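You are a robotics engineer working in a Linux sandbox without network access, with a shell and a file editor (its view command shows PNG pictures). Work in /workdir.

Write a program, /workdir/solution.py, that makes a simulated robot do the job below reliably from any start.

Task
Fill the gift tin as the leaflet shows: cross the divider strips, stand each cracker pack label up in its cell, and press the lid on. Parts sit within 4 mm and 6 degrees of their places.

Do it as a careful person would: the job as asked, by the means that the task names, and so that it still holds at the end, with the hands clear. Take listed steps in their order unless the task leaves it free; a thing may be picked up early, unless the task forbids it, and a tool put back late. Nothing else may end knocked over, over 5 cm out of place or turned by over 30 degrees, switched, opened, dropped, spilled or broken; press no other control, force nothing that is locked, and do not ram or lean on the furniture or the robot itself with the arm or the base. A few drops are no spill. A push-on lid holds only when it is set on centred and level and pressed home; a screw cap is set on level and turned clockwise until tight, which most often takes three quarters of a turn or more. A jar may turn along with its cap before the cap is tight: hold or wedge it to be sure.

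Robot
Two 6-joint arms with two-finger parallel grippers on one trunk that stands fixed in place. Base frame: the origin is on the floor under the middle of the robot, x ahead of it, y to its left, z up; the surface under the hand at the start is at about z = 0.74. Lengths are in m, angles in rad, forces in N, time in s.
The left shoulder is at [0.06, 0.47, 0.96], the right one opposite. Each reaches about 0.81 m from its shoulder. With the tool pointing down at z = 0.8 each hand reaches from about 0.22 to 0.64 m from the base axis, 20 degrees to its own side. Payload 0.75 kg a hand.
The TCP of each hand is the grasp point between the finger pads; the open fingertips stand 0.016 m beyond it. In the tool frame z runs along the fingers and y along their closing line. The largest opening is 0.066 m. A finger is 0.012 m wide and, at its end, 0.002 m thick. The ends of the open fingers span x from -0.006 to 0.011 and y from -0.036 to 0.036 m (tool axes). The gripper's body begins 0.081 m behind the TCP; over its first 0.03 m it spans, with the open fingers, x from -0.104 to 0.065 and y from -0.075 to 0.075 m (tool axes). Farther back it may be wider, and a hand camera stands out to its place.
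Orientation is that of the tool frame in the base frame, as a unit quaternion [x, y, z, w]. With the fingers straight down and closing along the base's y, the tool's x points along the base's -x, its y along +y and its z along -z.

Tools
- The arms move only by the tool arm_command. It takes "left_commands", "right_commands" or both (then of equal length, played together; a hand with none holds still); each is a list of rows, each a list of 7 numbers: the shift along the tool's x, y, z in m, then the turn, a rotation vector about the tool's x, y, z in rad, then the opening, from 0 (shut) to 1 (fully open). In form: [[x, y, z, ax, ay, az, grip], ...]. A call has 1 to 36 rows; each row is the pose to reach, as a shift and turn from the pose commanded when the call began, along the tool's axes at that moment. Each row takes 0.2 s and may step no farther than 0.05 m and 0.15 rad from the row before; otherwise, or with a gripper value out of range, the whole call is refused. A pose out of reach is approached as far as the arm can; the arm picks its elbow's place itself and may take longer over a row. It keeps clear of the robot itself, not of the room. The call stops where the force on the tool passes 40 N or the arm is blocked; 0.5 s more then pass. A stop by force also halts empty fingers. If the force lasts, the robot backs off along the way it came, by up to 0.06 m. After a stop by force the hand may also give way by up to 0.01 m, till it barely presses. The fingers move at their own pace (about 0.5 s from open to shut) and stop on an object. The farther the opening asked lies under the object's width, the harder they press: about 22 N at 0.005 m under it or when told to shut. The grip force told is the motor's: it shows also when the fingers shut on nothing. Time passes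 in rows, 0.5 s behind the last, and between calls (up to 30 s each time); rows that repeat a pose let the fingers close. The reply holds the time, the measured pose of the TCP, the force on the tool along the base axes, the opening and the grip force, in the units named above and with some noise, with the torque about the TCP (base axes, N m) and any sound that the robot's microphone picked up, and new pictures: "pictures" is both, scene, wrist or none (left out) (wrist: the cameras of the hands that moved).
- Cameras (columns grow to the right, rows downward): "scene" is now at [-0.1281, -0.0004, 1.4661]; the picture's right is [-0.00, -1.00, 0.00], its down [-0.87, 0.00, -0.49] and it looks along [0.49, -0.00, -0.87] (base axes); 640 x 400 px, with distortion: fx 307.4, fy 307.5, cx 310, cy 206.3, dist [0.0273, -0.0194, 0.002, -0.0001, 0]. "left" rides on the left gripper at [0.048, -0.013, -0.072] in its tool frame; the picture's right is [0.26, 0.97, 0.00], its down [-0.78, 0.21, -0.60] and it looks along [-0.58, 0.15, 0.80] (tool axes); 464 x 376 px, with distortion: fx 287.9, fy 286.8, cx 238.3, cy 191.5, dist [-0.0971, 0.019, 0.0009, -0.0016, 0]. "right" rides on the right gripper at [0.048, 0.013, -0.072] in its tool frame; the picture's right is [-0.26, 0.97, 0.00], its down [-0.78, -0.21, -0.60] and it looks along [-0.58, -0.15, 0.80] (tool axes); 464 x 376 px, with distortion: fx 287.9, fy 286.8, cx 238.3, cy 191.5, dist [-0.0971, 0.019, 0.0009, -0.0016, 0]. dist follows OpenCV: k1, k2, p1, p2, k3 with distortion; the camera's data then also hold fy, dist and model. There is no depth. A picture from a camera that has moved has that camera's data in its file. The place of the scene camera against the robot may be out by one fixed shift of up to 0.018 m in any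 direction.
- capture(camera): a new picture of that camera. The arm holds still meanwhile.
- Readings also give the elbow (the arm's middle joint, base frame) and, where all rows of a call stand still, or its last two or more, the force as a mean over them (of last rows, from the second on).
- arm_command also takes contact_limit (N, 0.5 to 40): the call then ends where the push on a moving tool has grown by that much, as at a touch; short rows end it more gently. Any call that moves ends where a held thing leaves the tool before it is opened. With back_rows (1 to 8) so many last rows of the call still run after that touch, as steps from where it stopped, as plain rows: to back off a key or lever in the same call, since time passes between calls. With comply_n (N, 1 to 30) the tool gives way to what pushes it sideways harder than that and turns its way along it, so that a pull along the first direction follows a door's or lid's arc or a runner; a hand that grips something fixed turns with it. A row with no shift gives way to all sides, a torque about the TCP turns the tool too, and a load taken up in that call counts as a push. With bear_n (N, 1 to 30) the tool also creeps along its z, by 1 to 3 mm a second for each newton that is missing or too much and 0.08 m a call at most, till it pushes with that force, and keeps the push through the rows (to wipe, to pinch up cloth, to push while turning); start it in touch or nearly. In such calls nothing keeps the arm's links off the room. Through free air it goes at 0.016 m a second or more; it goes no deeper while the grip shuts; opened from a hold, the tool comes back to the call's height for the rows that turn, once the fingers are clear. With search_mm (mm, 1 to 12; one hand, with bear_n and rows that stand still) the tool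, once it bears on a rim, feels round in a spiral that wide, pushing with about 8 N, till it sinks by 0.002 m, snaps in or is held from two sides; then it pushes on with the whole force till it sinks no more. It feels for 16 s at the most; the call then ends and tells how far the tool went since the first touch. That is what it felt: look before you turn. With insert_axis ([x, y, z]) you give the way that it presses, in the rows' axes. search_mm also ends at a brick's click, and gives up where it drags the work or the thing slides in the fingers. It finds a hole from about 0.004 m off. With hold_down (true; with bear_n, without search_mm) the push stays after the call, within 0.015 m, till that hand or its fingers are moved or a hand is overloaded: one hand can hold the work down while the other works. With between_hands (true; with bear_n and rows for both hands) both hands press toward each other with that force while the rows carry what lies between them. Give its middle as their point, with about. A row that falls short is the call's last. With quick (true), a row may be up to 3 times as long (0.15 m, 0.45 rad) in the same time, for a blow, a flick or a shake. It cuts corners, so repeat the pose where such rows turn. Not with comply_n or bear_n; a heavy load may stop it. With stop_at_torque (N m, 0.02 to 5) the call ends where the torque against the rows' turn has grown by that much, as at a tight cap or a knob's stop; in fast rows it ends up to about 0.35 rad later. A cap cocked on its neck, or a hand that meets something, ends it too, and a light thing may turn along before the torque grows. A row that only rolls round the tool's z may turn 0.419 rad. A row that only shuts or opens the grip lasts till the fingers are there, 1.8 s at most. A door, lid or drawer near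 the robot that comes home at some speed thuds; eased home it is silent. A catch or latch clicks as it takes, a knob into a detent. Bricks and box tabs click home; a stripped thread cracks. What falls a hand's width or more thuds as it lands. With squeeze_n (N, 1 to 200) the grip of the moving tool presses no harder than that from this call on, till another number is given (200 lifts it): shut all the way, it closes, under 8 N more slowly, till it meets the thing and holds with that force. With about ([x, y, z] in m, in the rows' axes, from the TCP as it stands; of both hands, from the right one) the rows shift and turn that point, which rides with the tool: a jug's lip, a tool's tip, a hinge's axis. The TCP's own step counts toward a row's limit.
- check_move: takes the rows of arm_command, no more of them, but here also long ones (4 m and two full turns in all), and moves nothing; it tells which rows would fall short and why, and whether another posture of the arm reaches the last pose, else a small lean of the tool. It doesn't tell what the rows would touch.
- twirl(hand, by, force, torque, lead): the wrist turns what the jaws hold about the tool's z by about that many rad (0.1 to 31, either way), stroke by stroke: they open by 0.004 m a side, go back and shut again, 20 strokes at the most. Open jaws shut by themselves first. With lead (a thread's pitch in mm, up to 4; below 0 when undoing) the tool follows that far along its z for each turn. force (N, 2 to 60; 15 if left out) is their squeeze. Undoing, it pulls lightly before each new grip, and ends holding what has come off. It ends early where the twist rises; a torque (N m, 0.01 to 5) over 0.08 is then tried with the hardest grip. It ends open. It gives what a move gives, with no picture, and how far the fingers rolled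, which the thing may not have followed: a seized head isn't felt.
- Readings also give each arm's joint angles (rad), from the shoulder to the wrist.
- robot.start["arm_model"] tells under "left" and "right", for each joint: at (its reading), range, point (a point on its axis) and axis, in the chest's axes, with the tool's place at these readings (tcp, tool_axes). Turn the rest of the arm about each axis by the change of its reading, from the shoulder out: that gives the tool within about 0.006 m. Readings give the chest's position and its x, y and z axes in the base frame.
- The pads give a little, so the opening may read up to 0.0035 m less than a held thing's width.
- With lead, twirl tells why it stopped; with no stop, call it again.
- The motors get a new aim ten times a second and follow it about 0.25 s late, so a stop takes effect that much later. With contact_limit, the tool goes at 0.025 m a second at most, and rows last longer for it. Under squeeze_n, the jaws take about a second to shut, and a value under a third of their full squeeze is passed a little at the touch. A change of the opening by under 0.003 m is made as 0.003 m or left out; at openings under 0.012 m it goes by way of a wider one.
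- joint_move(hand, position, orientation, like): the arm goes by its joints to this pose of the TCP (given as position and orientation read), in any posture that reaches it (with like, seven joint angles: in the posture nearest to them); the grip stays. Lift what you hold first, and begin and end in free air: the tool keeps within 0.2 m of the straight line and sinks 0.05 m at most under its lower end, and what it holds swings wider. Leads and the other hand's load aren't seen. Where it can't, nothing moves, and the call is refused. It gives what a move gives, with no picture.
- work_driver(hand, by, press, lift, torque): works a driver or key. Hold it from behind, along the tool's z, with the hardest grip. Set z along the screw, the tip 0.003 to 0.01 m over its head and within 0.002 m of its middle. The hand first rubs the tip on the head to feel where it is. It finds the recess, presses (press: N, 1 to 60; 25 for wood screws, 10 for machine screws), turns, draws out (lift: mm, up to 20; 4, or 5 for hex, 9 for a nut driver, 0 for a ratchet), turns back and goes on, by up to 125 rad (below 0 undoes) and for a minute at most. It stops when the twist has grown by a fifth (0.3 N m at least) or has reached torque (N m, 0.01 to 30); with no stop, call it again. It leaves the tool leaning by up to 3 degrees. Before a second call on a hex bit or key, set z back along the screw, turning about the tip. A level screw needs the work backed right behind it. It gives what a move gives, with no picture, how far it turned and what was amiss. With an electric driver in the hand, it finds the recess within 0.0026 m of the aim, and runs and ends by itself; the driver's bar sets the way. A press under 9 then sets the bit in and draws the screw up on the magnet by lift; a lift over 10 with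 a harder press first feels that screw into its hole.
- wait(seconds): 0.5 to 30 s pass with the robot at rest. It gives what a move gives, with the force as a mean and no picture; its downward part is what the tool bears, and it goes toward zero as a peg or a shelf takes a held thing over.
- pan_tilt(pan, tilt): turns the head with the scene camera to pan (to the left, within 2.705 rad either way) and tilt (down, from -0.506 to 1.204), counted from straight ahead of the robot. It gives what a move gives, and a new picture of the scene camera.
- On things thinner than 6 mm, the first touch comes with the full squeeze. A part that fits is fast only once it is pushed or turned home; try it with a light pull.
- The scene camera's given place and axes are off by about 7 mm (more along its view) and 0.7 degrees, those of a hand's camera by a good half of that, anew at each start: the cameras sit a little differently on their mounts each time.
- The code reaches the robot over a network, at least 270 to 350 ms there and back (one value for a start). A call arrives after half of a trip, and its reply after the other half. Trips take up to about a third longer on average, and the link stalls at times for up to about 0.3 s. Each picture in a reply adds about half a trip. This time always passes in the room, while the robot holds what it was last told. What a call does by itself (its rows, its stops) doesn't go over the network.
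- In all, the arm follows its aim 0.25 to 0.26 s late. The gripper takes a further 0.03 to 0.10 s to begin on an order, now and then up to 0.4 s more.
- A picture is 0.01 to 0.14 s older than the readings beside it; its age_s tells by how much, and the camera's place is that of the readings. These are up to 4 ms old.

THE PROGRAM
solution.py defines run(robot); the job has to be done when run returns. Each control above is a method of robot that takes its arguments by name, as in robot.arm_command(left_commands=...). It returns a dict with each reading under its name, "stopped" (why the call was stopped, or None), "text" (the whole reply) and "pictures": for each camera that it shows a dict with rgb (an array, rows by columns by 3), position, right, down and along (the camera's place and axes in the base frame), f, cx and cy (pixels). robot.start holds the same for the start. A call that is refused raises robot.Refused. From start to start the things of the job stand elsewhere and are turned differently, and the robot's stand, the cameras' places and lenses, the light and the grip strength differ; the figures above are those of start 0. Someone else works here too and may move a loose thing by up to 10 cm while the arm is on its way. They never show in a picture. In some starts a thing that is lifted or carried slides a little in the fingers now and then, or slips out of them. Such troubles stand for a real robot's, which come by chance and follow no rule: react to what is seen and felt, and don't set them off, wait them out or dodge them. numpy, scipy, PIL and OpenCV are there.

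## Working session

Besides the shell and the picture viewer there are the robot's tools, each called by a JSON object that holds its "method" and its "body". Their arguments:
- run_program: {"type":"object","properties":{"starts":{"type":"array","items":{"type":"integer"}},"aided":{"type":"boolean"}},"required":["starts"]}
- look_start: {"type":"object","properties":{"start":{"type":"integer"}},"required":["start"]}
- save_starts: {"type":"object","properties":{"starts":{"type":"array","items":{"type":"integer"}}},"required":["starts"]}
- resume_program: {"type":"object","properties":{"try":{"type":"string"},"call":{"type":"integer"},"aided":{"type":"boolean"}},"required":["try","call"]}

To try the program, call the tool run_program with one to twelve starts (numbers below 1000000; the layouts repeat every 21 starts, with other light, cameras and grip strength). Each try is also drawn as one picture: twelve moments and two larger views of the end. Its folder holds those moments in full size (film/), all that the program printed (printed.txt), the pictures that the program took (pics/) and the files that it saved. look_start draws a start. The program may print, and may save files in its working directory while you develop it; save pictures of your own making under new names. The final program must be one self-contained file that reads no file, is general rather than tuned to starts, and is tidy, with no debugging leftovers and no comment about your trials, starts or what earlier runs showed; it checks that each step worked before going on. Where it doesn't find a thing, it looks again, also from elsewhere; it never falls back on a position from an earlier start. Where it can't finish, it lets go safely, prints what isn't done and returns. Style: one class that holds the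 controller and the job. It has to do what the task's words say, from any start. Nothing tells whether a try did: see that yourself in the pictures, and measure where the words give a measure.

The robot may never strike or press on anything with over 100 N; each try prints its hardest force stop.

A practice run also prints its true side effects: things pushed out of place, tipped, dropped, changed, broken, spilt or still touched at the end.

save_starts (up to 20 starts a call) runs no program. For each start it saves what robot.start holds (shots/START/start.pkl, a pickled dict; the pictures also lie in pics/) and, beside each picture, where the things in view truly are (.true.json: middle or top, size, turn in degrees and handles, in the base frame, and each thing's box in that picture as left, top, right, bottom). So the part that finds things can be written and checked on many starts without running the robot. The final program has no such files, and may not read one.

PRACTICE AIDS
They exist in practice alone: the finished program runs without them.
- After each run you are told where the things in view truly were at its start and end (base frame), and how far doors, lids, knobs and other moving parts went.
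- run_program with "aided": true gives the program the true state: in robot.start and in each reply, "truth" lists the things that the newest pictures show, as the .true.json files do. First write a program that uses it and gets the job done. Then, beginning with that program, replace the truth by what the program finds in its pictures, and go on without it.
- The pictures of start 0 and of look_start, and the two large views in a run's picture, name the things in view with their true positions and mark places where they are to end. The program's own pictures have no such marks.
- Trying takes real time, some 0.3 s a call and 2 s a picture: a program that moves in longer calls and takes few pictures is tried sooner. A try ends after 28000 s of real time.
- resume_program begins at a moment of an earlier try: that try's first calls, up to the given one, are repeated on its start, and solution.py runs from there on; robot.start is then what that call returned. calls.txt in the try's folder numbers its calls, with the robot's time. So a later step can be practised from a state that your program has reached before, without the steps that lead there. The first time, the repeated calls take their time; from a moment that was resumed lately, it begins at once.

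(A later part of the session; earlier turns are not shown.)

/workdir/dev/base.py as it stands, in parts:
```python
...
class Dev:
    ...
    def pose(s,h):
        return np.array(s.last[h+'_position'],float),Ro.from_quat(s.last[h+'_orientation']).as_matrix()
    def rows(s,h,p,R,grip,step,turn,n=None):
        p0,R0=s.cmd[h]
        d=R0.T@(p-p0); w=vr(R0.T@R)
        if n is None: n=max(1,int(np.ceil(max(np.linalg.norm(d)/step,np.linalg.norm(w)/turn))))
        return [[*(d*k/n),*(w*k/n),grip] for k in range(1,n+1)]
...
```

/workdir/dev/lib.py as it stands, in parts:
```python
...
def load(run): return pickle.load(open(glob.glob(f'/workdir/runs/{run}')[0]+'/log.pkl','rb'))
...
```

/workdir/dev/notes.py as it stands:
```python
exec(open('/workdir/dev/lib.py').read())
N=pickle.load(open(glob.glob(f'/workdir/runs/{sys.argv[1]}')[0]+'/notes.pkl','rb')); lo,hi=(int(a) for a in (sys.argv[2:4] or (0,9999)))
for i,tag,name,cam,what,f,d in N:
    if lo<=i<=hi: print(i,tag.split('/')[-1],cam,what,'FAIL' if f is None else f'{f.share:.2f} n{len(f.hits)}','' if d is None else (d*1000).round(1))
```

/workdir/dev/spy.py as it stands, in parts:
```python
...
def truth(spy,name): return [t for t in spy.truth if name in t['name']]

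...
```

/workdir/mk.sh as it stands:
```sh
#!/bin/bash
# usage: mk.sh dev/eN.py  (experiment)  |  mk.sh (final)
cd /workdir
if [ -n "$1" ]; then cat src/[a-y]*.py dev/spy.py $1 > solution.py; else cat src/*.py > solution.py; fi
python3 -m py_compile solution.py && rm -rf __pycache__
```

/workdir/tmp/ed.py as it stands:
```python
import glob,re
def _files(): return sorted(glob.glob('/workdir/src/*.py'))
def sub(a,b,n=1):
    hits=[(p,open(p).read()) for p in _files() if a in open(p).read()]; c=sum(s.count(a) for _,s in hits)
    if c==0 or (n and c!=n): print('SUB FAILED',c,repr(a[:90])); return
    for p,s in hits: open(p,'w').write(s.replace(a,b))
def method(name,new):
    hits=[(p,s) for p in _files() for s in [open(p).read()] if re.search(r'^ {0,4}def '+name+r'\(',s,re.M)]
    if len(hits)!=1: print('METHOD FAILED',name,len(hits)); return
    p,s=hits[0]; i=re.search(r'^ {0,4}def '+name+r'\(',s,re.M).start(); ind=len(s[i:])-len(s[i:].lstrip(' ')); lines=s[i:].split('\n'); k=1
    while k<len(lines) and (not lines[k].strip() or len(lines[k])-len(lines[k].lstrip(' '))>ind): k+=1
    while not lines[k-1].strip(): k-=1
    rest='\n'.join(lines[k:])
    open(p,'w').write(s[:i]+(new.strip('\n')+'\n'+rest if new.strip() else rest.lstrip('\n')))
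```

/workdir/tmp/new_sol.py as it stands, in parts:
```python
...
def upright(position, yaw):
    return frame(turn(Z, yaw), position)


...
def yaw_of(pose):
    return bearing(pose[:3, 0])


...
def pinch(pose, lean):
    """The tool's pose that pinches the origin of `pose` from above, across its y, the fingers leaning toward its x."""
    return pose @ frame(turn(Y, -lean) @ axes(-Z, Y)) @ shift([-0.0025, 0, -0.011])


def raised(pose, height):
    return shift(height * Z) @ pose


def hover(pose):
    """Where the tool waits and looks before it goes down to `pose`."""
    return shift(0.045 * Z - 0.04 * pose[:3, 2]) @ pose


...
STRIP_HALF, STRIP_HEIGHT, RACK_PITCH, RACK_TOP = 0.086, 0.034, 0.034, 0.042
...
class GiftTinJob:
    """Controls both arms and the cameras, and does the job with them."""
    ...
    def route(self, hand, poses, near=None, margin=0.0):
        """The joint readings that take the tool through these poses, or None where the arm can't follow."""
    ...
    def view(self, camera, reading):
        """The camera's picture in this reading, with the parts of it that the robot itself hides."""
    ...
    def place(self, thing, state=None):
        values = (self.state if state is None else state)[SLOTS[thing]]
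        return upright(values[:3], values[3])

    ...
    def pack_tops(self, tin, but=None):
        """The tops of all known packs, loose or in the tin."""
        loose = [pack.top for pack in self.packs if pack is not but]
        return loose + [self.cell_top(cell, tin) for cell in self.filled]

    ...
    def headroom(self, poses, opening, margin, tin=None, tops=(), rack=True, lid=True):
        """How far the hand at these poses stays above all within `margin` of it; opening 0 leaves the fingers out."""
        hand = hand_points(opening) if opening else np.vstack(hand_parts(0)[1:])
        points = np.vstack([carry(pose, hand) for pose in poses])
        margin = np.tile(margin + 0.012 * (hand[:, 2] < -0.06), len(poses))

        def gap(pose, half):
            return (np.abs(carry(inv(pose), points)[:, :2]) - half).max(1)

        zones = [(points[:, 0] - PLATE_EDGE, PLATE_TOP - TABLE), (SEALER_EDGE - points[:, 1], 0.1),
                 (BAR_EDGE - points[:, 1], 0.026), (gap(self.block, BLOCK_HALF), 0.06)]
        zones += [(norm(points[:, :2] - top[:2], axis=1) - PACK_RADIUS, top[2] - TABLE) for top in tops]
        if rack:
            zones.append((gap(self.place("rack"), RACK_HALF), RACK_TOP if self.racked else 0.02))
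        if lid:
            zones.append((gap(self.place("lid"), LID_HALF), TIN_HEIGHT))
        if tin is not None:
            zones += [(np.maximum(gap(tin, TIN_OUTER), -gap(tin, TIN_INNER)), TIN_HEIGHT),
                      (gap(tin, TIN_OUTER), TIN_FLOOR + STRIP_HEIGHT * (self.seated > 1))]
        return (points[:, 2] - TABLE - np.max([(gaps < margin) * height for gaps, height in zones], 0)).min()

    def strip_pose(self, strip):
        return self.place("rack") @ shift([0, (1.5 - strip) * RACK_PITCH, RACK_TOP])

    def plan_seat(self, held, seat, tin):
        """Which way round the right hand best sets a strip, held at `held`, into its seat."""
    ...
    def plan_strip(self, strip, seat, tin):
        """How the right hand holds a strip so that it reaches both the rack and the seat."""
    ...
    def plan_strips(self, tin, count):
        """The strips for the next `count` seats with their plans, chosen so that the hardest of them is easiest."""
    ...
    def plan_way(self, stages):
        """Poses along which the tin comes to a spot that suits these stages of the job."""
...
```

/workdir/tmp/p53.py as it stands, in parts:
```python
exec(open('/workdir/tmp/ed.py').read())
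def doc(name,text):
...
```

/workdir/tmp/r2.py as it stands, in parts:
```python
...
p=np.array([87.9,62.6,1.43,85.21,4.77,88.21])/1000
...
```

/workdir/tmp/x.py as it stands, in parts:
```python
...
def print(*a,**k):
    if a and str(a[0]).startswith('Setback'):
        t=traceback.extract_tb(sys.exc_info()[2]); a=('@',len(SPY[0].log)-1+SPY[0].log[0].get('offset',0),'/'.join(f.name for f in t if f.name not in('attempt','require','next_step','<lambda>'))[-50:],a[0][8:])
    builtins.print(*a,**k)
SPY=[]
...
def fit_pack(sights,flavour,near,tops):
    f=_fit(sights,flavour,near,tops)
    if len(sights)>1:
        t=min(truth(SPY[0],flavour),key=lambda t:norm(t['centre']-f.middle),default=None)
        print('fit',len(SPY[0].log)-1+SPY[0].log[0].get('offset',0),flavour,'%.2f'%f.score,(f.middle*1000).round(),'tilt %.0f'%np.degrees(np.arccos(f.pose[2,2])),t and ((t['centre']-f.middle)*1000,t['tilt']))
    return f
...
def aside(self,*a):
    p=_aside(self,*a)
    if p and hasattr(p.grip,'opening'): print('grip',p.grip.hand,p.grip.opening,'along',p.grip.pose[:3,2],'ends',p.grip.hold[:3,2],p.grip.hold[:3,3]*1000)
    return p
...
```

```bash
cd /workdir; cat > dev/e22.py <<'E'

ARM=[None]; PLAN={}
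_lower,_call=GiftTinJob.lower_pack,GiftTinJob.call
def lower(self,hand):
    if not PLAN:
        r=np.random.default_rng(int(abs(self.robot.start['left_position'][0])*1e4)); PLAN.update({int(r.integers(0,9)):r.uniform(0.7,1.0),-1:0})
    n=len(self.filled)
    if n in PLAN: ARM[0]=(hand,PLAN.pop(n)); print('-- drop',n,self.load[hand].flavour)
    _lower(self,hand)
def call(self,control,**k):
    if ARM[0] and control=='arm_command':
        hand,f=ARM[0]; ARM[0]=None; rows=k[hand+'_commands']; i=max(0,int(f*(len(rows)-3))-2)
        for r in rows[i:i+5]: r[6]=0.85
    _call(self,control,**k)
    if control=='capture' and k['camera']=='scene':
        T=truth(SPY[0],'gift')
        for t in truth(SPY[0],'pack'):
            if t['tilt']>8 or t['centre'][2]>.775: print('  true',t['centre'][2],t['tilt'],T and np.round((np.array(t['centre'])-T[0]['centre'])[:2]*1000))
GiftTinJob.lower_pack,GiftTinJob.call=lower,call
E
python3 - <<'E'
s=open('/workdir/dev/e20.py').read()
s=s.replace("flavour,'%.2f'%f.score,(f.middle*1000).round(),'tilt %.0f'%np.degrees(np.arccos(f.pose[2,2])),t and ((t['centre']-f.middle)*1000,t['tilt']))","'%.2f'%f.score,'tilt %.0f'%np.degrees(np.arccos(f.pose[2,2])),t and ('%.0f mm'%(norm(t['centre']-f.middle)*1000),t['tilt']))")
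s=s.replace("p.grip.opening,'along',p.grip.pose[:3,2],'ends',p.grip.hold[:3,2],p.grip.hold[:3,3]*1000)","p.grip.opening,p.grip.lying)")
open('/workdir/dev/e20.py','w').write(s)
E
cat dev/e20.py dev/e22.py > tmp/x.py; ./mk.sh tmp/x.py; mkdir -p bak/src_046; cp src/* bak/src_046/
```

```text
(no output)
```

{"method": "run_program", "body": {"starts": [110,111,112,113,114,115,116,117,118,119,120,121], "aided": true}}

```text
start 110: the simulator could not run this start; take another

start 111: the simulator could not run this start; take another

start 112: the simulator could not run this start; take another

start 113: the simulator could not run this start; take another

start 114: the simulator could not run this start; take another

start 115: the simulator could not run this start; take another

start 116: the simulator could not run this start; take another

start 117: the simulator could not run this start; take another

start 118: the simulator could not run this start; take another

start 119: the simulator could not run this start; take another

start 120: the simulator could not run this start; take another

start 121: the program ran to its end; ended at 1072 s after 257 calls; force stops 0; side effects: none; picture: runs/046_start121/film.png
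truly, at the start (base frame, m): gift tin middle [0.515, 0.143, 0.772], turned -87.0 degrees; divider strip middle [0.411, -0.009, 0.765], turned 11.0 degrees; divider strip middle [0.417, -0.042, 0.765], turned 11.0 degrees; divider strip middle [0.424, -0.075, 0.765], turned 11.0 degrees; divider strip middle [0.431, -0.108, 0.765], turned 11.0 degrees; seaweed cracker pack middle [0.262, 0.151, 0.767], turned 26.0 degrees; soy cracker pack middle [0.519, 0.349, 0.767], turned -128.0 degrees; soy cracker pack middle [0.568, 0.522, 0.767], turned -141.0 degrees; soy cracker pack middle [0.615, 0.303, 0.767], turned 45.0 degrees; seaweed cracker pack middle [0.658, 0.165, 0.767], turned 2.0 degrees; shrimp cracker pack middle [0.255, 0.482, 0.767], turned -74.0 degrees; seaweed cracker pack middle [0.464, 0.476, 0.767], turned -3.0 degrees; seaweed cracker pack middle [0.343, 0.086, 0.767], turned 116.0 degrees; soy cracker pack middle [0.678, 0.464, 0.767], turned 143.0 degrees; tin lid middle [0.594, -0.286, 0.794], turned -53.0 degrees; strip rack middle [0.421, -0.059, 0.749], turned -79.0 degrees
truly, at the end (base frame, m): gift tin middle [0.313, 0.097, 0.772], turned -66.0 degrees; divider strip middle [0.286, 0.085, 0.761], turned 114.0 degrees; divider strip middle [0.339, 0.108, 0.761], turned 114.0 degrees; divider strip middle [0.424, -0.076, 0.765], turned 12.0 degrees; divider strip middle [0.431, -0.109, 0.765], turned 12.0 degrees; seaweed cracker pack middle [0.283, 0.327, 0.767], turned -152.0 degrees; soy cracker pack middle [0.519, 0.349, 0.767], turned -128.0 degrees; soy cracker pack middle [0.568, 0.522, 0.767], turned -141.0 degrees; soy cracker pack middle [0.615, 0.303, 0.767], turned 45.0 degrees; seaweed cracker pack middle [0.658,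 0.165, 0.767], turned 2.0 degrees; shrimp cracker pack middle [0.255, 0.482, 0.767], turned -74.0 degrees; seaweed cracker pack middle [0.464, 0.476, 0.767], turned -3.0 degrees; seaweed cracker pack middle [0.373, 0.355, 0.767], turned -134.0 degrees; soy cracker pack middle [0.678, 0.464, 0.767], turned 143.0 degrees; tin lid middle [0.594, -0.286, 0.794], turned -53.0 degrees; scorched heating bar middle [0.53, 0.605, 0.758], turned 0.0 degrees
@ 22 take_stock/look_over/study_tin  the tin isn't where it was.
@ 177 set_strip/take_strip  the next strip is out of reach.
@ 190 set_strip/take_strip  the next strip is out of reach.
@ 203 set_strip/take_strip  the next strip is out of reach.
@ 216 set_strip/take_strip  the next strip is out of reach.
@ 230 set_strip/take_strip  the next strip is out of reach.
@ 244 set_strip/take_strip  the next strip is out of reach.
Not done: divider strip 3, divider strip 4, a shrimp pack, a seaweed pack, a seaweed pack, a seaweed pack, a seaweed pack, a soy pack, a soy pack, a soy pack, a soy pack, laying the lid on, pressing the lid home.
calls 258 pics 64
```

```bash
cd /workdir; ls -la runs | tail -8; ls runs/046_start121 | head; df -h . /tmp | cat; free -m; python3 dev/notes.py 046_start121 0 75 | cut -c1-170
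```

```text
drwxr-xr-x   4 agent agent 4096 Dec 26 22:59 046_start114
drwxr-xr-x   4 agent agent 4096 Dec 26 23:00 046_start115
drwxr-xr-x   4 agent agent 4096 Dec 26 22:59 046_start116
drwxr-xr-x   4 agent agent 4096 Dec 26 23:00 046_start117
drwxr-xr-x   4 agent agent 4096 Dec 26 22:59 046_start118
drwxr-xr-x   4 agent agent 4096 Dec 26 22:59 046_start119
drwxr-xr-x   4 agent agent 4096 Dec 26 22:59 046_start120
drwxr-xr-x   4 agent agent 4096 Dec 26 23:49 046_start121
calls.txt
film
film.png
log.pkl
notes.pkl
pics
printed.txt
solution.py
Filesystem      Size  Used Avail Use% Mounted on
/dev/vda        252G  7.2G   74G   9% /
/dev/vda        252G  7.2G   74G   9% /
               total        used        free      shared  buff/cache   available
Mem:            3984         340        3668          13         197        3643
Swap:              0           0           0
4 look_over scene lid 0.85 n136 
4 look_over scene tin 0.89 n168 
4 look_over scene rack 0.98 n116 
6 study_tin left tin 1.00 n132 
9 study_tin left tin 1.00 n119 
12 study_tin right tin 0.99 n150 
16 study_tin right tin FAIL 
20 study_tin right tin FAIL 
22 study_tin right tin FAIL 
24 look_over scene lid 0.87 n136 
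24 look_over scene tin 0.93 n168 
24 look_over scene rack 0.99 n116 
26 study_tin left tin 1.00 n130 
29 study_tin left tin 1.00 n133 
32 study_tin right tin 0.98 n136 
37 study_tin right tin 0.98 n142 
41 study_rack right rack 0.88 n112 
44 take_pack left pack 0.89 n72 
46 take_pack left pack 0.97 n72 
60 take_pack left pack 1.00 n72 
62 take_pack left pack 1.00 n72 
75 study_tin left tin 1.00 n129 
```

View /workdir/runs/046_start121/film.png

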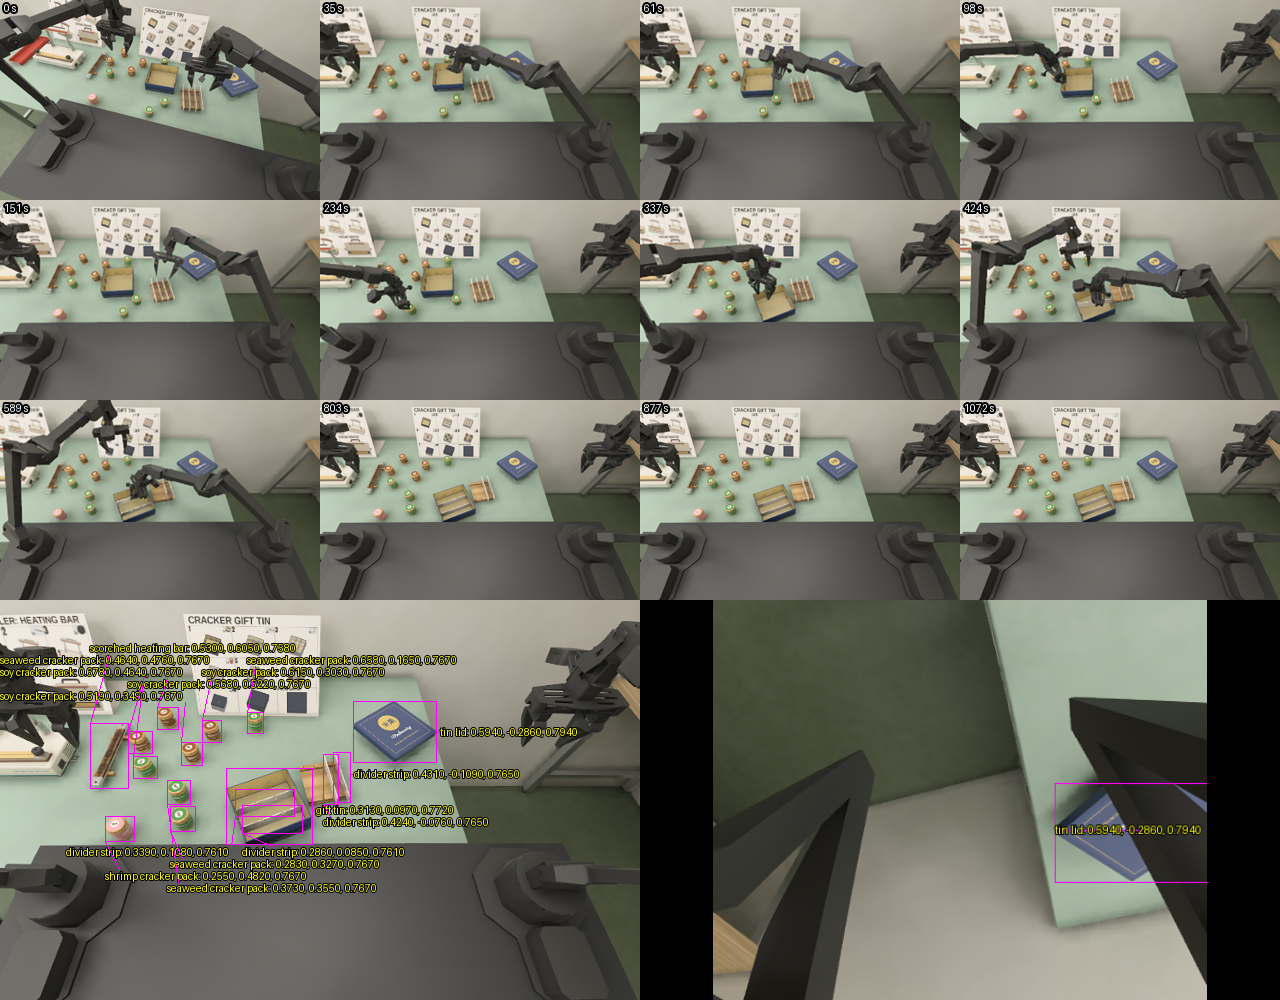

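```bash
cd /workdir; for s in 110 113 117 120 121; do ls -la --time-style=full-iso runs/046_start$s | awk '{print $5,substr($7,1,8),$9}' | tail -n +4 | tr '\n' ';'; echo; ls runs/046_start$s/pics | wc -l; ls -lt --time-style=full-iso runs/046_start$s/pics | sed -n '2p;$p' | awk '{print substr($7,1,8),$9}'; done; for s in 100 107; do ls -lt --time-style=full-iso runs/041_start$s/pics | sed -n '2p;$p' | awk '{print substr($7,1,8),$9}'; ls -la --time-style=full-iso runs/041_start$s | awk '{print $5,substr($7,1,8),$9}' | tail -n +4 | tr '\n' ';'; done; uptime; ls runs | grep -E 'start(16|37|58|79|100)$'
```

```text
4096 23:51:35 .link;4096 23:07:27 pics;60 23:51:35 printed.txt;118959 23:00:11 solution.py;
46
00:00:00 000_left.json
00:00:00 148_left.png
12288 23:54:29 .link;4096 23:09:54 pics;125 23:54:29 printed.txt;118959 23:00:09 solution.py;
64
00:00:00 000_left.json
00:00:00 207_left.png
12288 23:46:16 .link;4096 23:09:41 pics;60 23:46:16 printed.txt;118959 23:00:15 solution.py;
56
00:00:00 000_left.json
00:00:00 186_left.png
12288 23:53:09 .link;4096 23:08:22 pics;60 23:53:09 printed.txt;118959 22:59:40 solution.py;
54
00:00:00 000_left.json
00:00:00 180_left.png
5786 00:00:00 calls.txt;4096 23:49:40 film;1246586 00:00:00 film.png;44154245 23:49:06 log.pkl;1055376 23:49:06 notes.pkl;4096 23:48:57 pics;656 23:49:06 printed.txt;118959 22:59:14 solution.py;
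128
00:00:00 000_left.json
00:00:00 299_right.png
00:00:00 000_left.json
00:00:00 559_left.png
11797 00:00:00 calls.txt;4096 20:12:31 film;1215677 00:00:00 film.png;63163438 20:11:23 log.pkl;912594 20:11:23 notes.pkl;4096 20:11:15 pics;140 20:11:23 printed.txt;105211 19:34:32 solution.py;00:00:00 000_left.json
00:00:00 623_left.png
13197 00:00:00 calls.txt;4096 20:14:54 film;1226387 00:00:00 film.png;74976968 20:13:33 log.pkl;1133820 20:13:33 notes.pkl;12288 20:13:25 pics;534 20:13:33 printed.txt;105211 19:34:52 solution.py; 23:56:05 up 13:44,  0 users,  load average: 1.53, 5.54, 8.50
031_start16
041_start100
```

```bash
cd /workdir; for s in 110 111 113 116 117 120; do echo "$s: $(cat runs/046_start$s/printed.txt | cut -c1-200)"; ls -lt --time-style=full-iso runs/046_start$s/.link | sed -n '2,4p' | awk '{print $5,substr($7,1,8),$9}'; done; dmesg 2>/dev/null | tail -5 | cut -c1-200; ps aux --sort=-%mem | head -5 | cut -c1-150
```

```text
110: @ 117 set_strip/take_strip  the next strip is out of reach.
63 23:51:35 call118
390 23:07:32 call117
3453 23:07:27 call116
111: @ 133 set_strip/take_strip  the next strip is out of reach.
63 23:50:32 call134
3461 23:07:53 call133
62 23:07:52 call132
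113: @ 16 take_stock/look_over/study_tin  the tin isn't where it was.
@ 169 set_strip/take_strip  the next strip is out of reach.
63 23:54:29 call170
3432 23:09:55 call169
62 23:09:53 call168
116: @ 157 set_strip/take_strip  the next strip is out of reach.
63 23:47:49 call158
3455 23:11:35 call157
62 23:11:33 call156
117: @ 148 set_strip/take_strip  the next strip is out of reach.
63 23:46:16 call149
3449 23:09:41 call148
62 23:09:40 call147
120: @ 144 set_strip/take_strip  the next strip is out of reach.
63 23:53:09 call145
3452 23:08:22 call144
62 23:08:21 call143
USER       PID %CPU %MEM    VSZ   RSS TTY      STAT START   TIME COMMAND
root         1  0.3  0.3  66116 14148 ?        S<Ll 10:11   2:42 /process_api --firecracker-init --addr 0.0.0.0:2024 --max-ws-buffer-size 32768 --bloc
agent      445  0.0  0.1   6028  5052 ?        Ss   10:11   0:00 bash /dev/fd/3
agent    10625  0.0  0.1   7112  4224 ?        R    23:56   0:00 ps aux --sort=-%mem
```

```bash
cd /workdir; cat > tmp/p54.py <<'E'
exec(open('/workdir/tmp/ed.py').read())
sub("TIN_FLOOR + STRIP_HEIGHT * (self.seated > 1))]","TIN_FLOOR + STRIP_HEIGHT * (self.seated == 4))]")
E
python3 tmp/p54.py; ./mk.sh; cp solution.py tmp/new_sol.py; cat bak/src_046/*.py > tmp/old_sol.py; cat > tmp/smoke2.py <<'E'
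import sys,pickle,time,glob,numpy as np
sys.path.insert(0,'/workdir/tmp')
import old_sol as O,new_sol as N
np.set_printoptions(suppress=True,precision=3,linewidth=160)
def job(M,L,call):
    class R: start=L[call]['o']
    j=M.GiftTinJob(R); j.__dict__.update(pickle.loads(L[call]['job']))
    e=next(e for e in L[call::-1] if 'scene' in (e['o'].get('pictures') or {})); j.scene=j.view('scene',e['o']); return j
L=pickle.load(open('/workdir/runs/046_start121/log.pkl','rb'))
for M in (O,N):
    j=job(M,L,177); t=time.time(); print(j.seated,j.plan_strips(j.place('tin'),4).cost,time.time()-t)
done=set()
for r in sorted(glob.glob('/workdir/runs/04[01]_*')+glob.glob('/workdir/runs/03[15]_*'),reverse=True)+['/workdir/runs/046_start121']:
    n=int(r.split('start')[-1])%21
    if n in done: continue
    try: L=pickle.load(open(r+'/log.pkl','rb'))
    except Exception: continue
    if L[0].get('offset'): continue
    i=next((i for i,e in enumerate(L) if any(w in e['tag'] for w in('bring_tin','take_pack','drag_tin','take_strip'))),None)
    if i is None: continue
    done.add(n); j=job(N,L,i); count=[0]; found=[]; plain=j.awkwardness
    def aw(*a):
        count[0]+=1; c=plain(*a)
        if c<np.inf: found.append((count[0],round(float(c),2)))
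        return c
    j.awkwardness=aw; t=time.time(); way=j.plan_way(["strip","strips","packs","lid"])
    print(n,r[-12:],way and (way[-1][:2,3].round(3).tolist(),round(N.yaw_of(way[-1]),2)),count[0],found[:1],found[-1:],'%.0fs'%(time.time()-t))
E
timeout 570 python3 tmp/smoke2.py
```

```text
2 inf 0.22946715354919434
2 0.7616735324002465 0.20912480354309082
4 041_start109 ([0.295, 0.01], np.float64(-0.0)) 1 [(1, 0.03)] [(1, 0.03)] 0s
3 041_start108 ([0.295, 0.01], np.float64(-0.0)) 1 [(1, 0.03)] [(1, 0.03)] 0s
2 041_start107 ([0.295, 0.01], np.float64(-0.0)) 1 [(1, 0.16)] [(1, 0.16)] 0s
1 041_start106 ([0.295, 0.01], np.float64(-0.0)) 120 [(1, 0.33)] [(1, 0.33)] 21s
0 041_start105 ([0.295, 0.01], np.float64(-0.0)) 15 [(1, 0.23)] [(1, 0.23)] 2s
20 041_start104 ([0.295, 0.01], np.float64(0.0)) 1 [(1, 0.04)] [(1, 0.04)] 1s
19 041_start103 ([0.295, 0.01], np.float64(-0.0)) 1 [(1, 0.03)] [(1, 0.03)] 1s
18 041_start102 ([0.295, 0.01], np.float64(-0.0)) 130 [(1, 0.35)] [(1, 0.35)] 22s
17 041_start101 ([0.295, 0.01], np.float64(-0.0)) 6 [(1, 0.19)] [(1, 0.19)] 1s
16 041_start100 None 61 [] [] 12s
5 /040_start68 ([0.295, 0.01], np.float64(0.0)) 1 [(1, 0.05)] [(1, 0.05)] 0s
15 /040_start57 ([0.295, 0.01], np.float64(-0.0)) 1 [(1, 0.13)] [(1, 0.13)] 0s
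13 /040_start55 ([0.295, 0.01], np.float64(-0.0)) 1 [(1, 0.07)] [(1, 0.07)] 0s
10 /040_start31 ([0.295, 0.01], np.float64(-0.14)) 8 [(8, 0.03)] [(8, 0.03)] 3s
9 s/031_start9 ([0.295, 0.01], np.float64(0.0)) 1 [(1, 0.12)] [(1, 0.12)] 1s
8 s/031_start8 ([0.295, 0.01], np.float64(0.0)) 1 [(1, 0.03)] [(1, 0.03)] 0s
14 /031_start14 ([0.295, 0.01], np.float64(-0.0)) 1 [(1, 0.02)] [(1, 0.02)] 0s
12 /031_start12 ([0.295, 0.01], np.float64(-0.0)) 1 [(1, 0.04)] [(1, 0.04)] 1s
11 /031_start11 None 390 [] [] 70s
```

```bash
cd /workdir; ls runs | grep -E 'start(11|32|53|6|27|48|7|28|49|16|37|58|100)$' | tr '\n' ' '; cat > tmp/smoke3.py <<'E'
exec(open('/workdir/tmp/smoke2.py').read().split("L=pickle.load(open('/workdir/runs/046")[0])
for r in sys.argv[1:]:
    L=pickle.load(open(f'/workdir/runs/{r}/log.pkl','rb'))
    i=next((i for i,e in enumerate(L) if any(w in e['tag'] for w in('bring_tin','take_pack','drag_tin','take_strip'))),None)
    j=job(N,L,i); plain=j.awkwardness; print(r,'lid',j.place('lid')[:2,3],N.yaw_of(j.place('lid')),'rack',j.place('rack')[:2,3])
    for k in (4,3,2,1):
        count=[0]; found=[]
        def aw(*a):
            count[0]+=1; c=plain(*a)
            if c<np.inf: found.append((count[0],round(float(c),2)))
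            return c
        j.awkwardness=aw; t=time.time(); way=j.plan_way(["strip","strips","packs","lid"][:k])
        print(k,way and (way[-1][:2,3].round(3).tolist(),round(float(N.yaw_of(way[-1])),2)),count[0],found[:1],found[-1:],'%.0fs'%(time.time()-t))
        if way: break
E
timeout 570 python3 tmp/smoke3.py 041_start100 046_start121 031_start11
```

```text
007_start6 030_start7 031_start11 031_start16 033_start27 041_start100 041_start100 lid [ 0.6   -0.282] 0.6622611597351346 rack [ 0.421 -0.055]
4 None 61 [] [] 13s
3 ([0.31, 0.1], 0.42) 61 [(19, 0.84)] [(19, 0.84)] 13s
046_start121 lid [ 0.596 -0.284] 0.6583250585573364 rack [ 0.421 -0.056]
4 None 61 [] [] 14s
3 ([0.31, 0.1], 0.42) 61 [(19, 0.85)] [(19, 0.85)] 14s
031_start11 lid [ 0.552 -0.491] 0.04944196525134886 rack [ 0.616 -0.314]
4 None 390 [] [] 77s
3 None 390 [] [] 85s
2 None 390 [] [] 81s
1 ([0.295, 0.01], -0.0) 1 [(1, 0.11)] [(1, 0.11)] 0s
```

```bash
cd /workdir; cat runs/031_start11/printed.txt | cut -c1-150; cat > tmp/smoke4.py <<'E'
exec(open('/workdir/tmp/smoke2.py').read().split("L=pickle.load(open('/workdir/runs/046")[0])
r='031_start11'; L=pickle.load(open(f'/workdir/runs/{r}/log.pkl','rb')); M=N
i=next((i for i,e in enumerate(L) if any(w in e['tag'] for w in('bring_tin','take_pack','drag_tin','take_strip'))),None)
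j=job(N,L,i); tin=M.upright([.295,.01,.74],0); print(j.slots_up,j.place('rack')[:3,3],M.yaw_of(j.place('rack')),[p.top[:2].round(2) for p in j.packs])
for s in range(4):
    print(s,j.strip_pose(s)[:3,3],[(lambda p:p and (round(p.cost,2),p.hold[:3,3].round(3).tolist()))(j.plan_strip(s,seat,tin)) for seat in range(4) if j.slots_up[s]==(seat<2)])
for s in range(4):
  ok=[]
  for offset,lean,heading in M.product((0, 0.012, -0.012, 0.047, -0.047), np.arange(-6, 7) * 0.1, (0,)):
    hold = M.pinch(M.upright([offset, 0, -M.STRIP_GRIP_DEPTH], heading), lean); pose = j.strip_pose(s) @ hold
    for h in (0,np.pi):
        hold = M.pinch(M.upright([offset, 0, -M.STRIP_GRIP_DEPTH], h), lean); pose = j.strip_pose(s) @ hold
        path = j.route("right", [M.hover(pose), pose, M.raised(pose, 0.08)])
        if path is not None: ok.append((offset,round(lean,1),int(h),round(j.headroom([pose], 0.024, 0.004, tin, j.pack_tops(tin), rack=False)*1000),[int(bool(j.plan_seat(M.inv(hold),k,tin))) for k in (0,1,2,3)]))
  print(s,len(ok),[tuple(map(lambda v:v if isinstance(v,list) else float(v),o)) for o in ok[:14]])
print([(i,e['tag']) for i,e in enumerate(L) if e['call']=='arm_command' and 'grasp' in e['tag']][:8] if 0 else '')
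E
python3 tmp/smoke4.py
```

```text
@ 195 next_step/bring_tin: Looking again: there is no spot for the tin within reach.
@ 442 next_step/set_pack/take_pack: Looking again: a soy pack isn't where it was.
The tin is filled and closed.
packs 9 worst [ 3.1 -1.   0. ]
calls 530 pics 95
{0: True, 1: True, 3: False, 2: False} [ 0.616 -0.314  0.74 ] 0.04269191442096105 [array([0.63, 0.08]), array([0.71, 0.22]), array([0.62, 0.16]), array([0.59, 0.25]), array([ 0.29, -0.06]), array([ 0.42, -0.06]), array([ 0.42, -0.21]), array([0.34, 0.18]), array([0.45, 0.21])]
0 [ 0.614 -0.263  0.782] [(np.float64(0.18), [0.001, 0.0, -0.007]), (np.float64(0.19), [0.001, 0.0, -0.007])]
1 [ 0.616 -0.297  0.782] [(np.float64(0.11), [0.001, 0.0, -0.007]), (np.float64(0.12), [0.001, 0.0, -0.007])]
2 [ 0.617 -0.331  0.782] [(np.float64(0.12), [-0.01, 0.0, -0.007]), (np.float64(0.12), [-0.01, 0.0, -0.007])]
3 [ 0.619 -0.365  0.782] [None, None]
0 66 [(0.0, -0.6, 3.0, 17.0, [1, 1, 0, 1]), (0.0, -0.5, 3.0, 17.0, [1, 1, 0, 1]), (0.0, -0.4, 3.0, 17.0, [1, 1, 0, 1]), (0.0, -0.3, 3.0, 18.0, [1, 1, 1, 1]), (0.0, -0.2, 3.0, 18.0, [1, 1, 1, 1]), (0.0, -0.1, 3.0, 19.0, [1, 1, 1, 1]), (0.0, 0.0, 0.0, 19.0, [1, 1, 1, 1]), (0.0, 0.0, 3.0, 19.0, [1, 1, 1, 1]), (0.0, 0.1, 0.0, 19.0, [1, 1, 1, 1]), (0.0, 0.2, 0.0, 18.0, [1, 1, 1, 1]), (0.0, 0.3, 0.0, 18.0, [1, 1, 1, 1]), (0.0, 0.4, 0.0, 17.0, [0, 0, 0, 0]), (0.0, 0.5, 0.0, 17.0, [0, 0, 0, 0]), (0.0, 0.6, 0.0, 17.0, [0, 0, 0, 0])]
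1 70 [(0.0, -0.6, 3.0, 17.0, [1, 1, 0, 1]), (0.0, -0.5, 3.0, 17.0, [1, 1, 0, 1]), (0.0, -0.4, 3.0, 17.0, [1, 1, 0, 1]), (0.0, -0.3, 3.0, 18.0, [1, 1, 1, 1]), (0.0, -0.2, 3.0, 18.0, [1, 1, 1, 1]), (0.0, -0.1, 3.0, 19.0, [1, 1, 1, 1]), (0.0, 0.0, 0.0, 19.0, [1, 1, 1, 1]), (0.0, 0.0, 3.0, 19.0, [1, 1, 1, 1]), (0.0, 0.1, 0.0, 19.0, [1, 1, 1, 1]), (0.0, 0.2, 0.0, 18.0, [1, 1, 1, 1]), (0.0, 0.3, 0.0, 18.0, [1, 1, 1, 1]), (0.0, 0.4, 0.0, 17.0, [0, 0, 0, 0]), (0.0, 0.5, 0.0, 17.0, [0, 0, 0, 0]), (0.0, 0.6, 0.0, 17.0, [0, 0, 0, 0])]
2 69 [(0.0, -0.6, 3.0, 13.0, [1, 1, 0, 1]), (0.0, -0.5, 3.0, 17.0, [1, 1, 0, 1]), (0.0, -0.4, 3.0, 17.0, [1, 1, 0, 1]), (0.0, -0.3, 3.0, 18.0, [1, 1, 1, 1]), (0.0, -0.2, 3.0, 18.0, [1, 1, 1, 1]), (0.0, -0.1, 3.0, 19.0, [1, 1, 1, 1]), (0.0, 0.0, 0.0, 19.0, [1, 1, 1, 1]), (0.0, 0.0, 3.0, 19.0, [1, 1, 1, 1]), (0.0, 0.1, 0.0, 19.0, [1, 1, 1, 1]), (0.0, 0.2, 0.0, 18.0, [1, 1, 1, 1]), (0.0, 0.3, 0.0, 18.0, [1, 1, 1, 1]), (0.0, 0.4, 0.0, 17.0, [0, 0, 0, 0]), (0.0, 0.5, 0.0, 17.0, [0, 0, 0, 0]), (0.0, 0.6, 0.0, 16.0, [0, 0, 0, 0])]
3 51 [(0.0, -0.6, 3.0, -28.0, [1, 1, 0, 1]), (0.0, -0.5, 3.0, -25.0, [1, 1, 0, 1]), (0.0, -0.4, 3.0, -22.0, [1, 1, 0, 1]), (0.0, 0.0, 0.0, -14.0, [1, 1, 1, 1]), (0.0, 0.1, 0.0, -15.0, [1, 1, 1, 1]), (0.0, 0.2, 0.0, -17.0, [1, 1, 1, 1]), (0.0, 0.3, 0.0, -19.0, [1, 1, 1, 1]), (0.0, 0.4, 0.0, -21.0, [0, 0, 0, 0]), (0.0, 0.5, 0.0, -23.0, [0, 0, 0, 0]), (0.0, 0.6, 0.0, -26.0, [0, 0, 0, 0]), (0.012, -0.6, 3.0, -28.0, [0, 0, 0, 0]), (0.012, -0.5, 3.0, -25.0, [1, 1, 0, 1]), (0.012, -0.4, 3.0, -22.0, [1, 1, 0, 1]), (0.012, 0.0, 0.0, -14.0, [1, 1, 1, 1])]
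```

```bash
cd /workdir; cat dev/dry.py; ls shots | tr '\n' ' '; python3 - <<'E'
import json,glob
f=sorted(glob.glob('/workdir/shots/11/**/*.true.json',recursive=True)); print(f); print(str(json.load(open(f[-1])))[:500])
E
```

```text
# dry.py STARTS SEEDS: the job's planning alone, with the moves left out
exec(open('/workdir/dev/lib.py').read())
import time
def dry(s,seed):
    j=staged(s); R=np.random.default_rng(seed*100+s); story=[]
    if seed:
        j.state[:30]=R.normal(size=30)*np.sqrt(np.diag(j.spread)[:30]); d=R.normal(size=2)*.004
        for k in ('tin','rack','lid'): j.state[SLOTS[k]][:2]+=d
        for p in j.packs: p.top[:2]+=d+R.normal(size=2)*.002
        j.slots_up=dict(zip(range(4),R.permutation([True,True,False,False])))
    j.block=j.place('lid')
    def take_pack(pack,grip):
        j.load[grip.hand]=Record(kind='pack',pose=inv(grip.hold),flavour=pack.flavour); j.packs=[o for o in j.packs if o is not pack]; story.append(f'{grip.hand[0]}{grip.lean:.1f}')
    def stand_pack(hand,spot):
        j.packs.append(Record(flavour=j.load[hand].flavour,top=spot)); j.load[hand]=None; story[-1]+='A'
    def lower_pack(hand):
        tin=j.place('tin'); load=j.load[hand]
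        drops=[(c,j.plan_drop(hand,load.pose,j.cell_top(c,tin),tin,j.pack_tops(tin))) for c in j.open_cells(load.flavour)]
        require(any(d for _,d in drops),'cell out of reach'); c,d=min(((c,d) for c,d in drops if d),key=lambda e:e[1].cost)
        j.filled[c]=load.flavour; j.load[hand]=None; story[-1]+=f'^{d.height*1000:.0f}'
    def drag_tin(drag,way):
        j.loosen('tin',.001,.01,way[-1]@upright([*R.normal(size=2)*.004,0],R.normal()*.03)); j.berth=way[-1]; story.append(f'DRAG{drag.hand[0]}{drag.cost:.1f}({way[-1][0,3]*1000:.0f},{way[-1][1,3]*1000:.0f},{yaw_of(way[-1]):.1f})')
    def set_strip():
        choice=next((c for c in (j.plan_strips(j.place('tin'),n) for n in (4,1)) if c.strips),None); require(choice,'strip out of reach')
        j.racked.remove(choice.strips[0]); j.seated+=1; story.append(f'S{choice.plans[0].cost:.1f}')
    def take_lid():
        p=j.plan_lid(j.place('tin')); require(p,'lid out of reach'); j.closed=True; story.append(f'L{p.cost:.1f}')
    for f in (take_pack,stand_pack,lower_pack,drag_tin,set_strip,take_lid): setattr(j,f.__name__,f)
    j.park=lambda h:None; t=time.time()
    try:
        for n in range(60):
            if j.closed: break
            j.next_step()
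    except RuntimeError as e: story.append('FAIL '+str(e))
    if not j.closed or VERBOSE: print(s,seed,'ok' if j.closed else 'NOT',f'{time.time()-t:.0f}s',' '.join(story),flush=True)
VERBOSE=len(sys.argv)>3
for seed in eval(sys.argv[2]):
    for s in eval(sys.argv[1]): dry(s,seed)
0 1 10 11 12 13 14 15 16 17 18 19 2 20 21 22 23 24 25 26 27 28 29 3 30 31 32 33 34 35 36 37 38 39 4 5 6 7 8 9 ['/workdir/shots/11/pics/000_left.true.json', '/workdir/shots/11/pics/000_right.true.json', '/workdir/shots/11/pics/000_scene.true.json']
{'time_s': 0.0, 'things': [{'name': 'gift tin', 'centre': [0.603, -0.132, 0.772], 'size': [0.179, 0.179, 0.064], 'yaw': -95.0, 'tilt': 0, 'foot_top_z': [0.74, 0.804], 'box': [266, 157, 326, 211]}, {'name': 'divider strip', 'centre': [0.606, -0.268, 0.765], 'size': [0.172, 0.034, 0.002], 'yaw': 2.0, 'tilt': 90, 'foot_top_z': [0.748, 0.782], 'box': [335, 183, 343, 198]}, {'name': 'divider strip', 'centre': [0.607, -0.302, 0.765], 'size': [0.172, 0.034, 0.002], 'yaw': 2.0, 'tilt': 90, 'foot_top_z':
```

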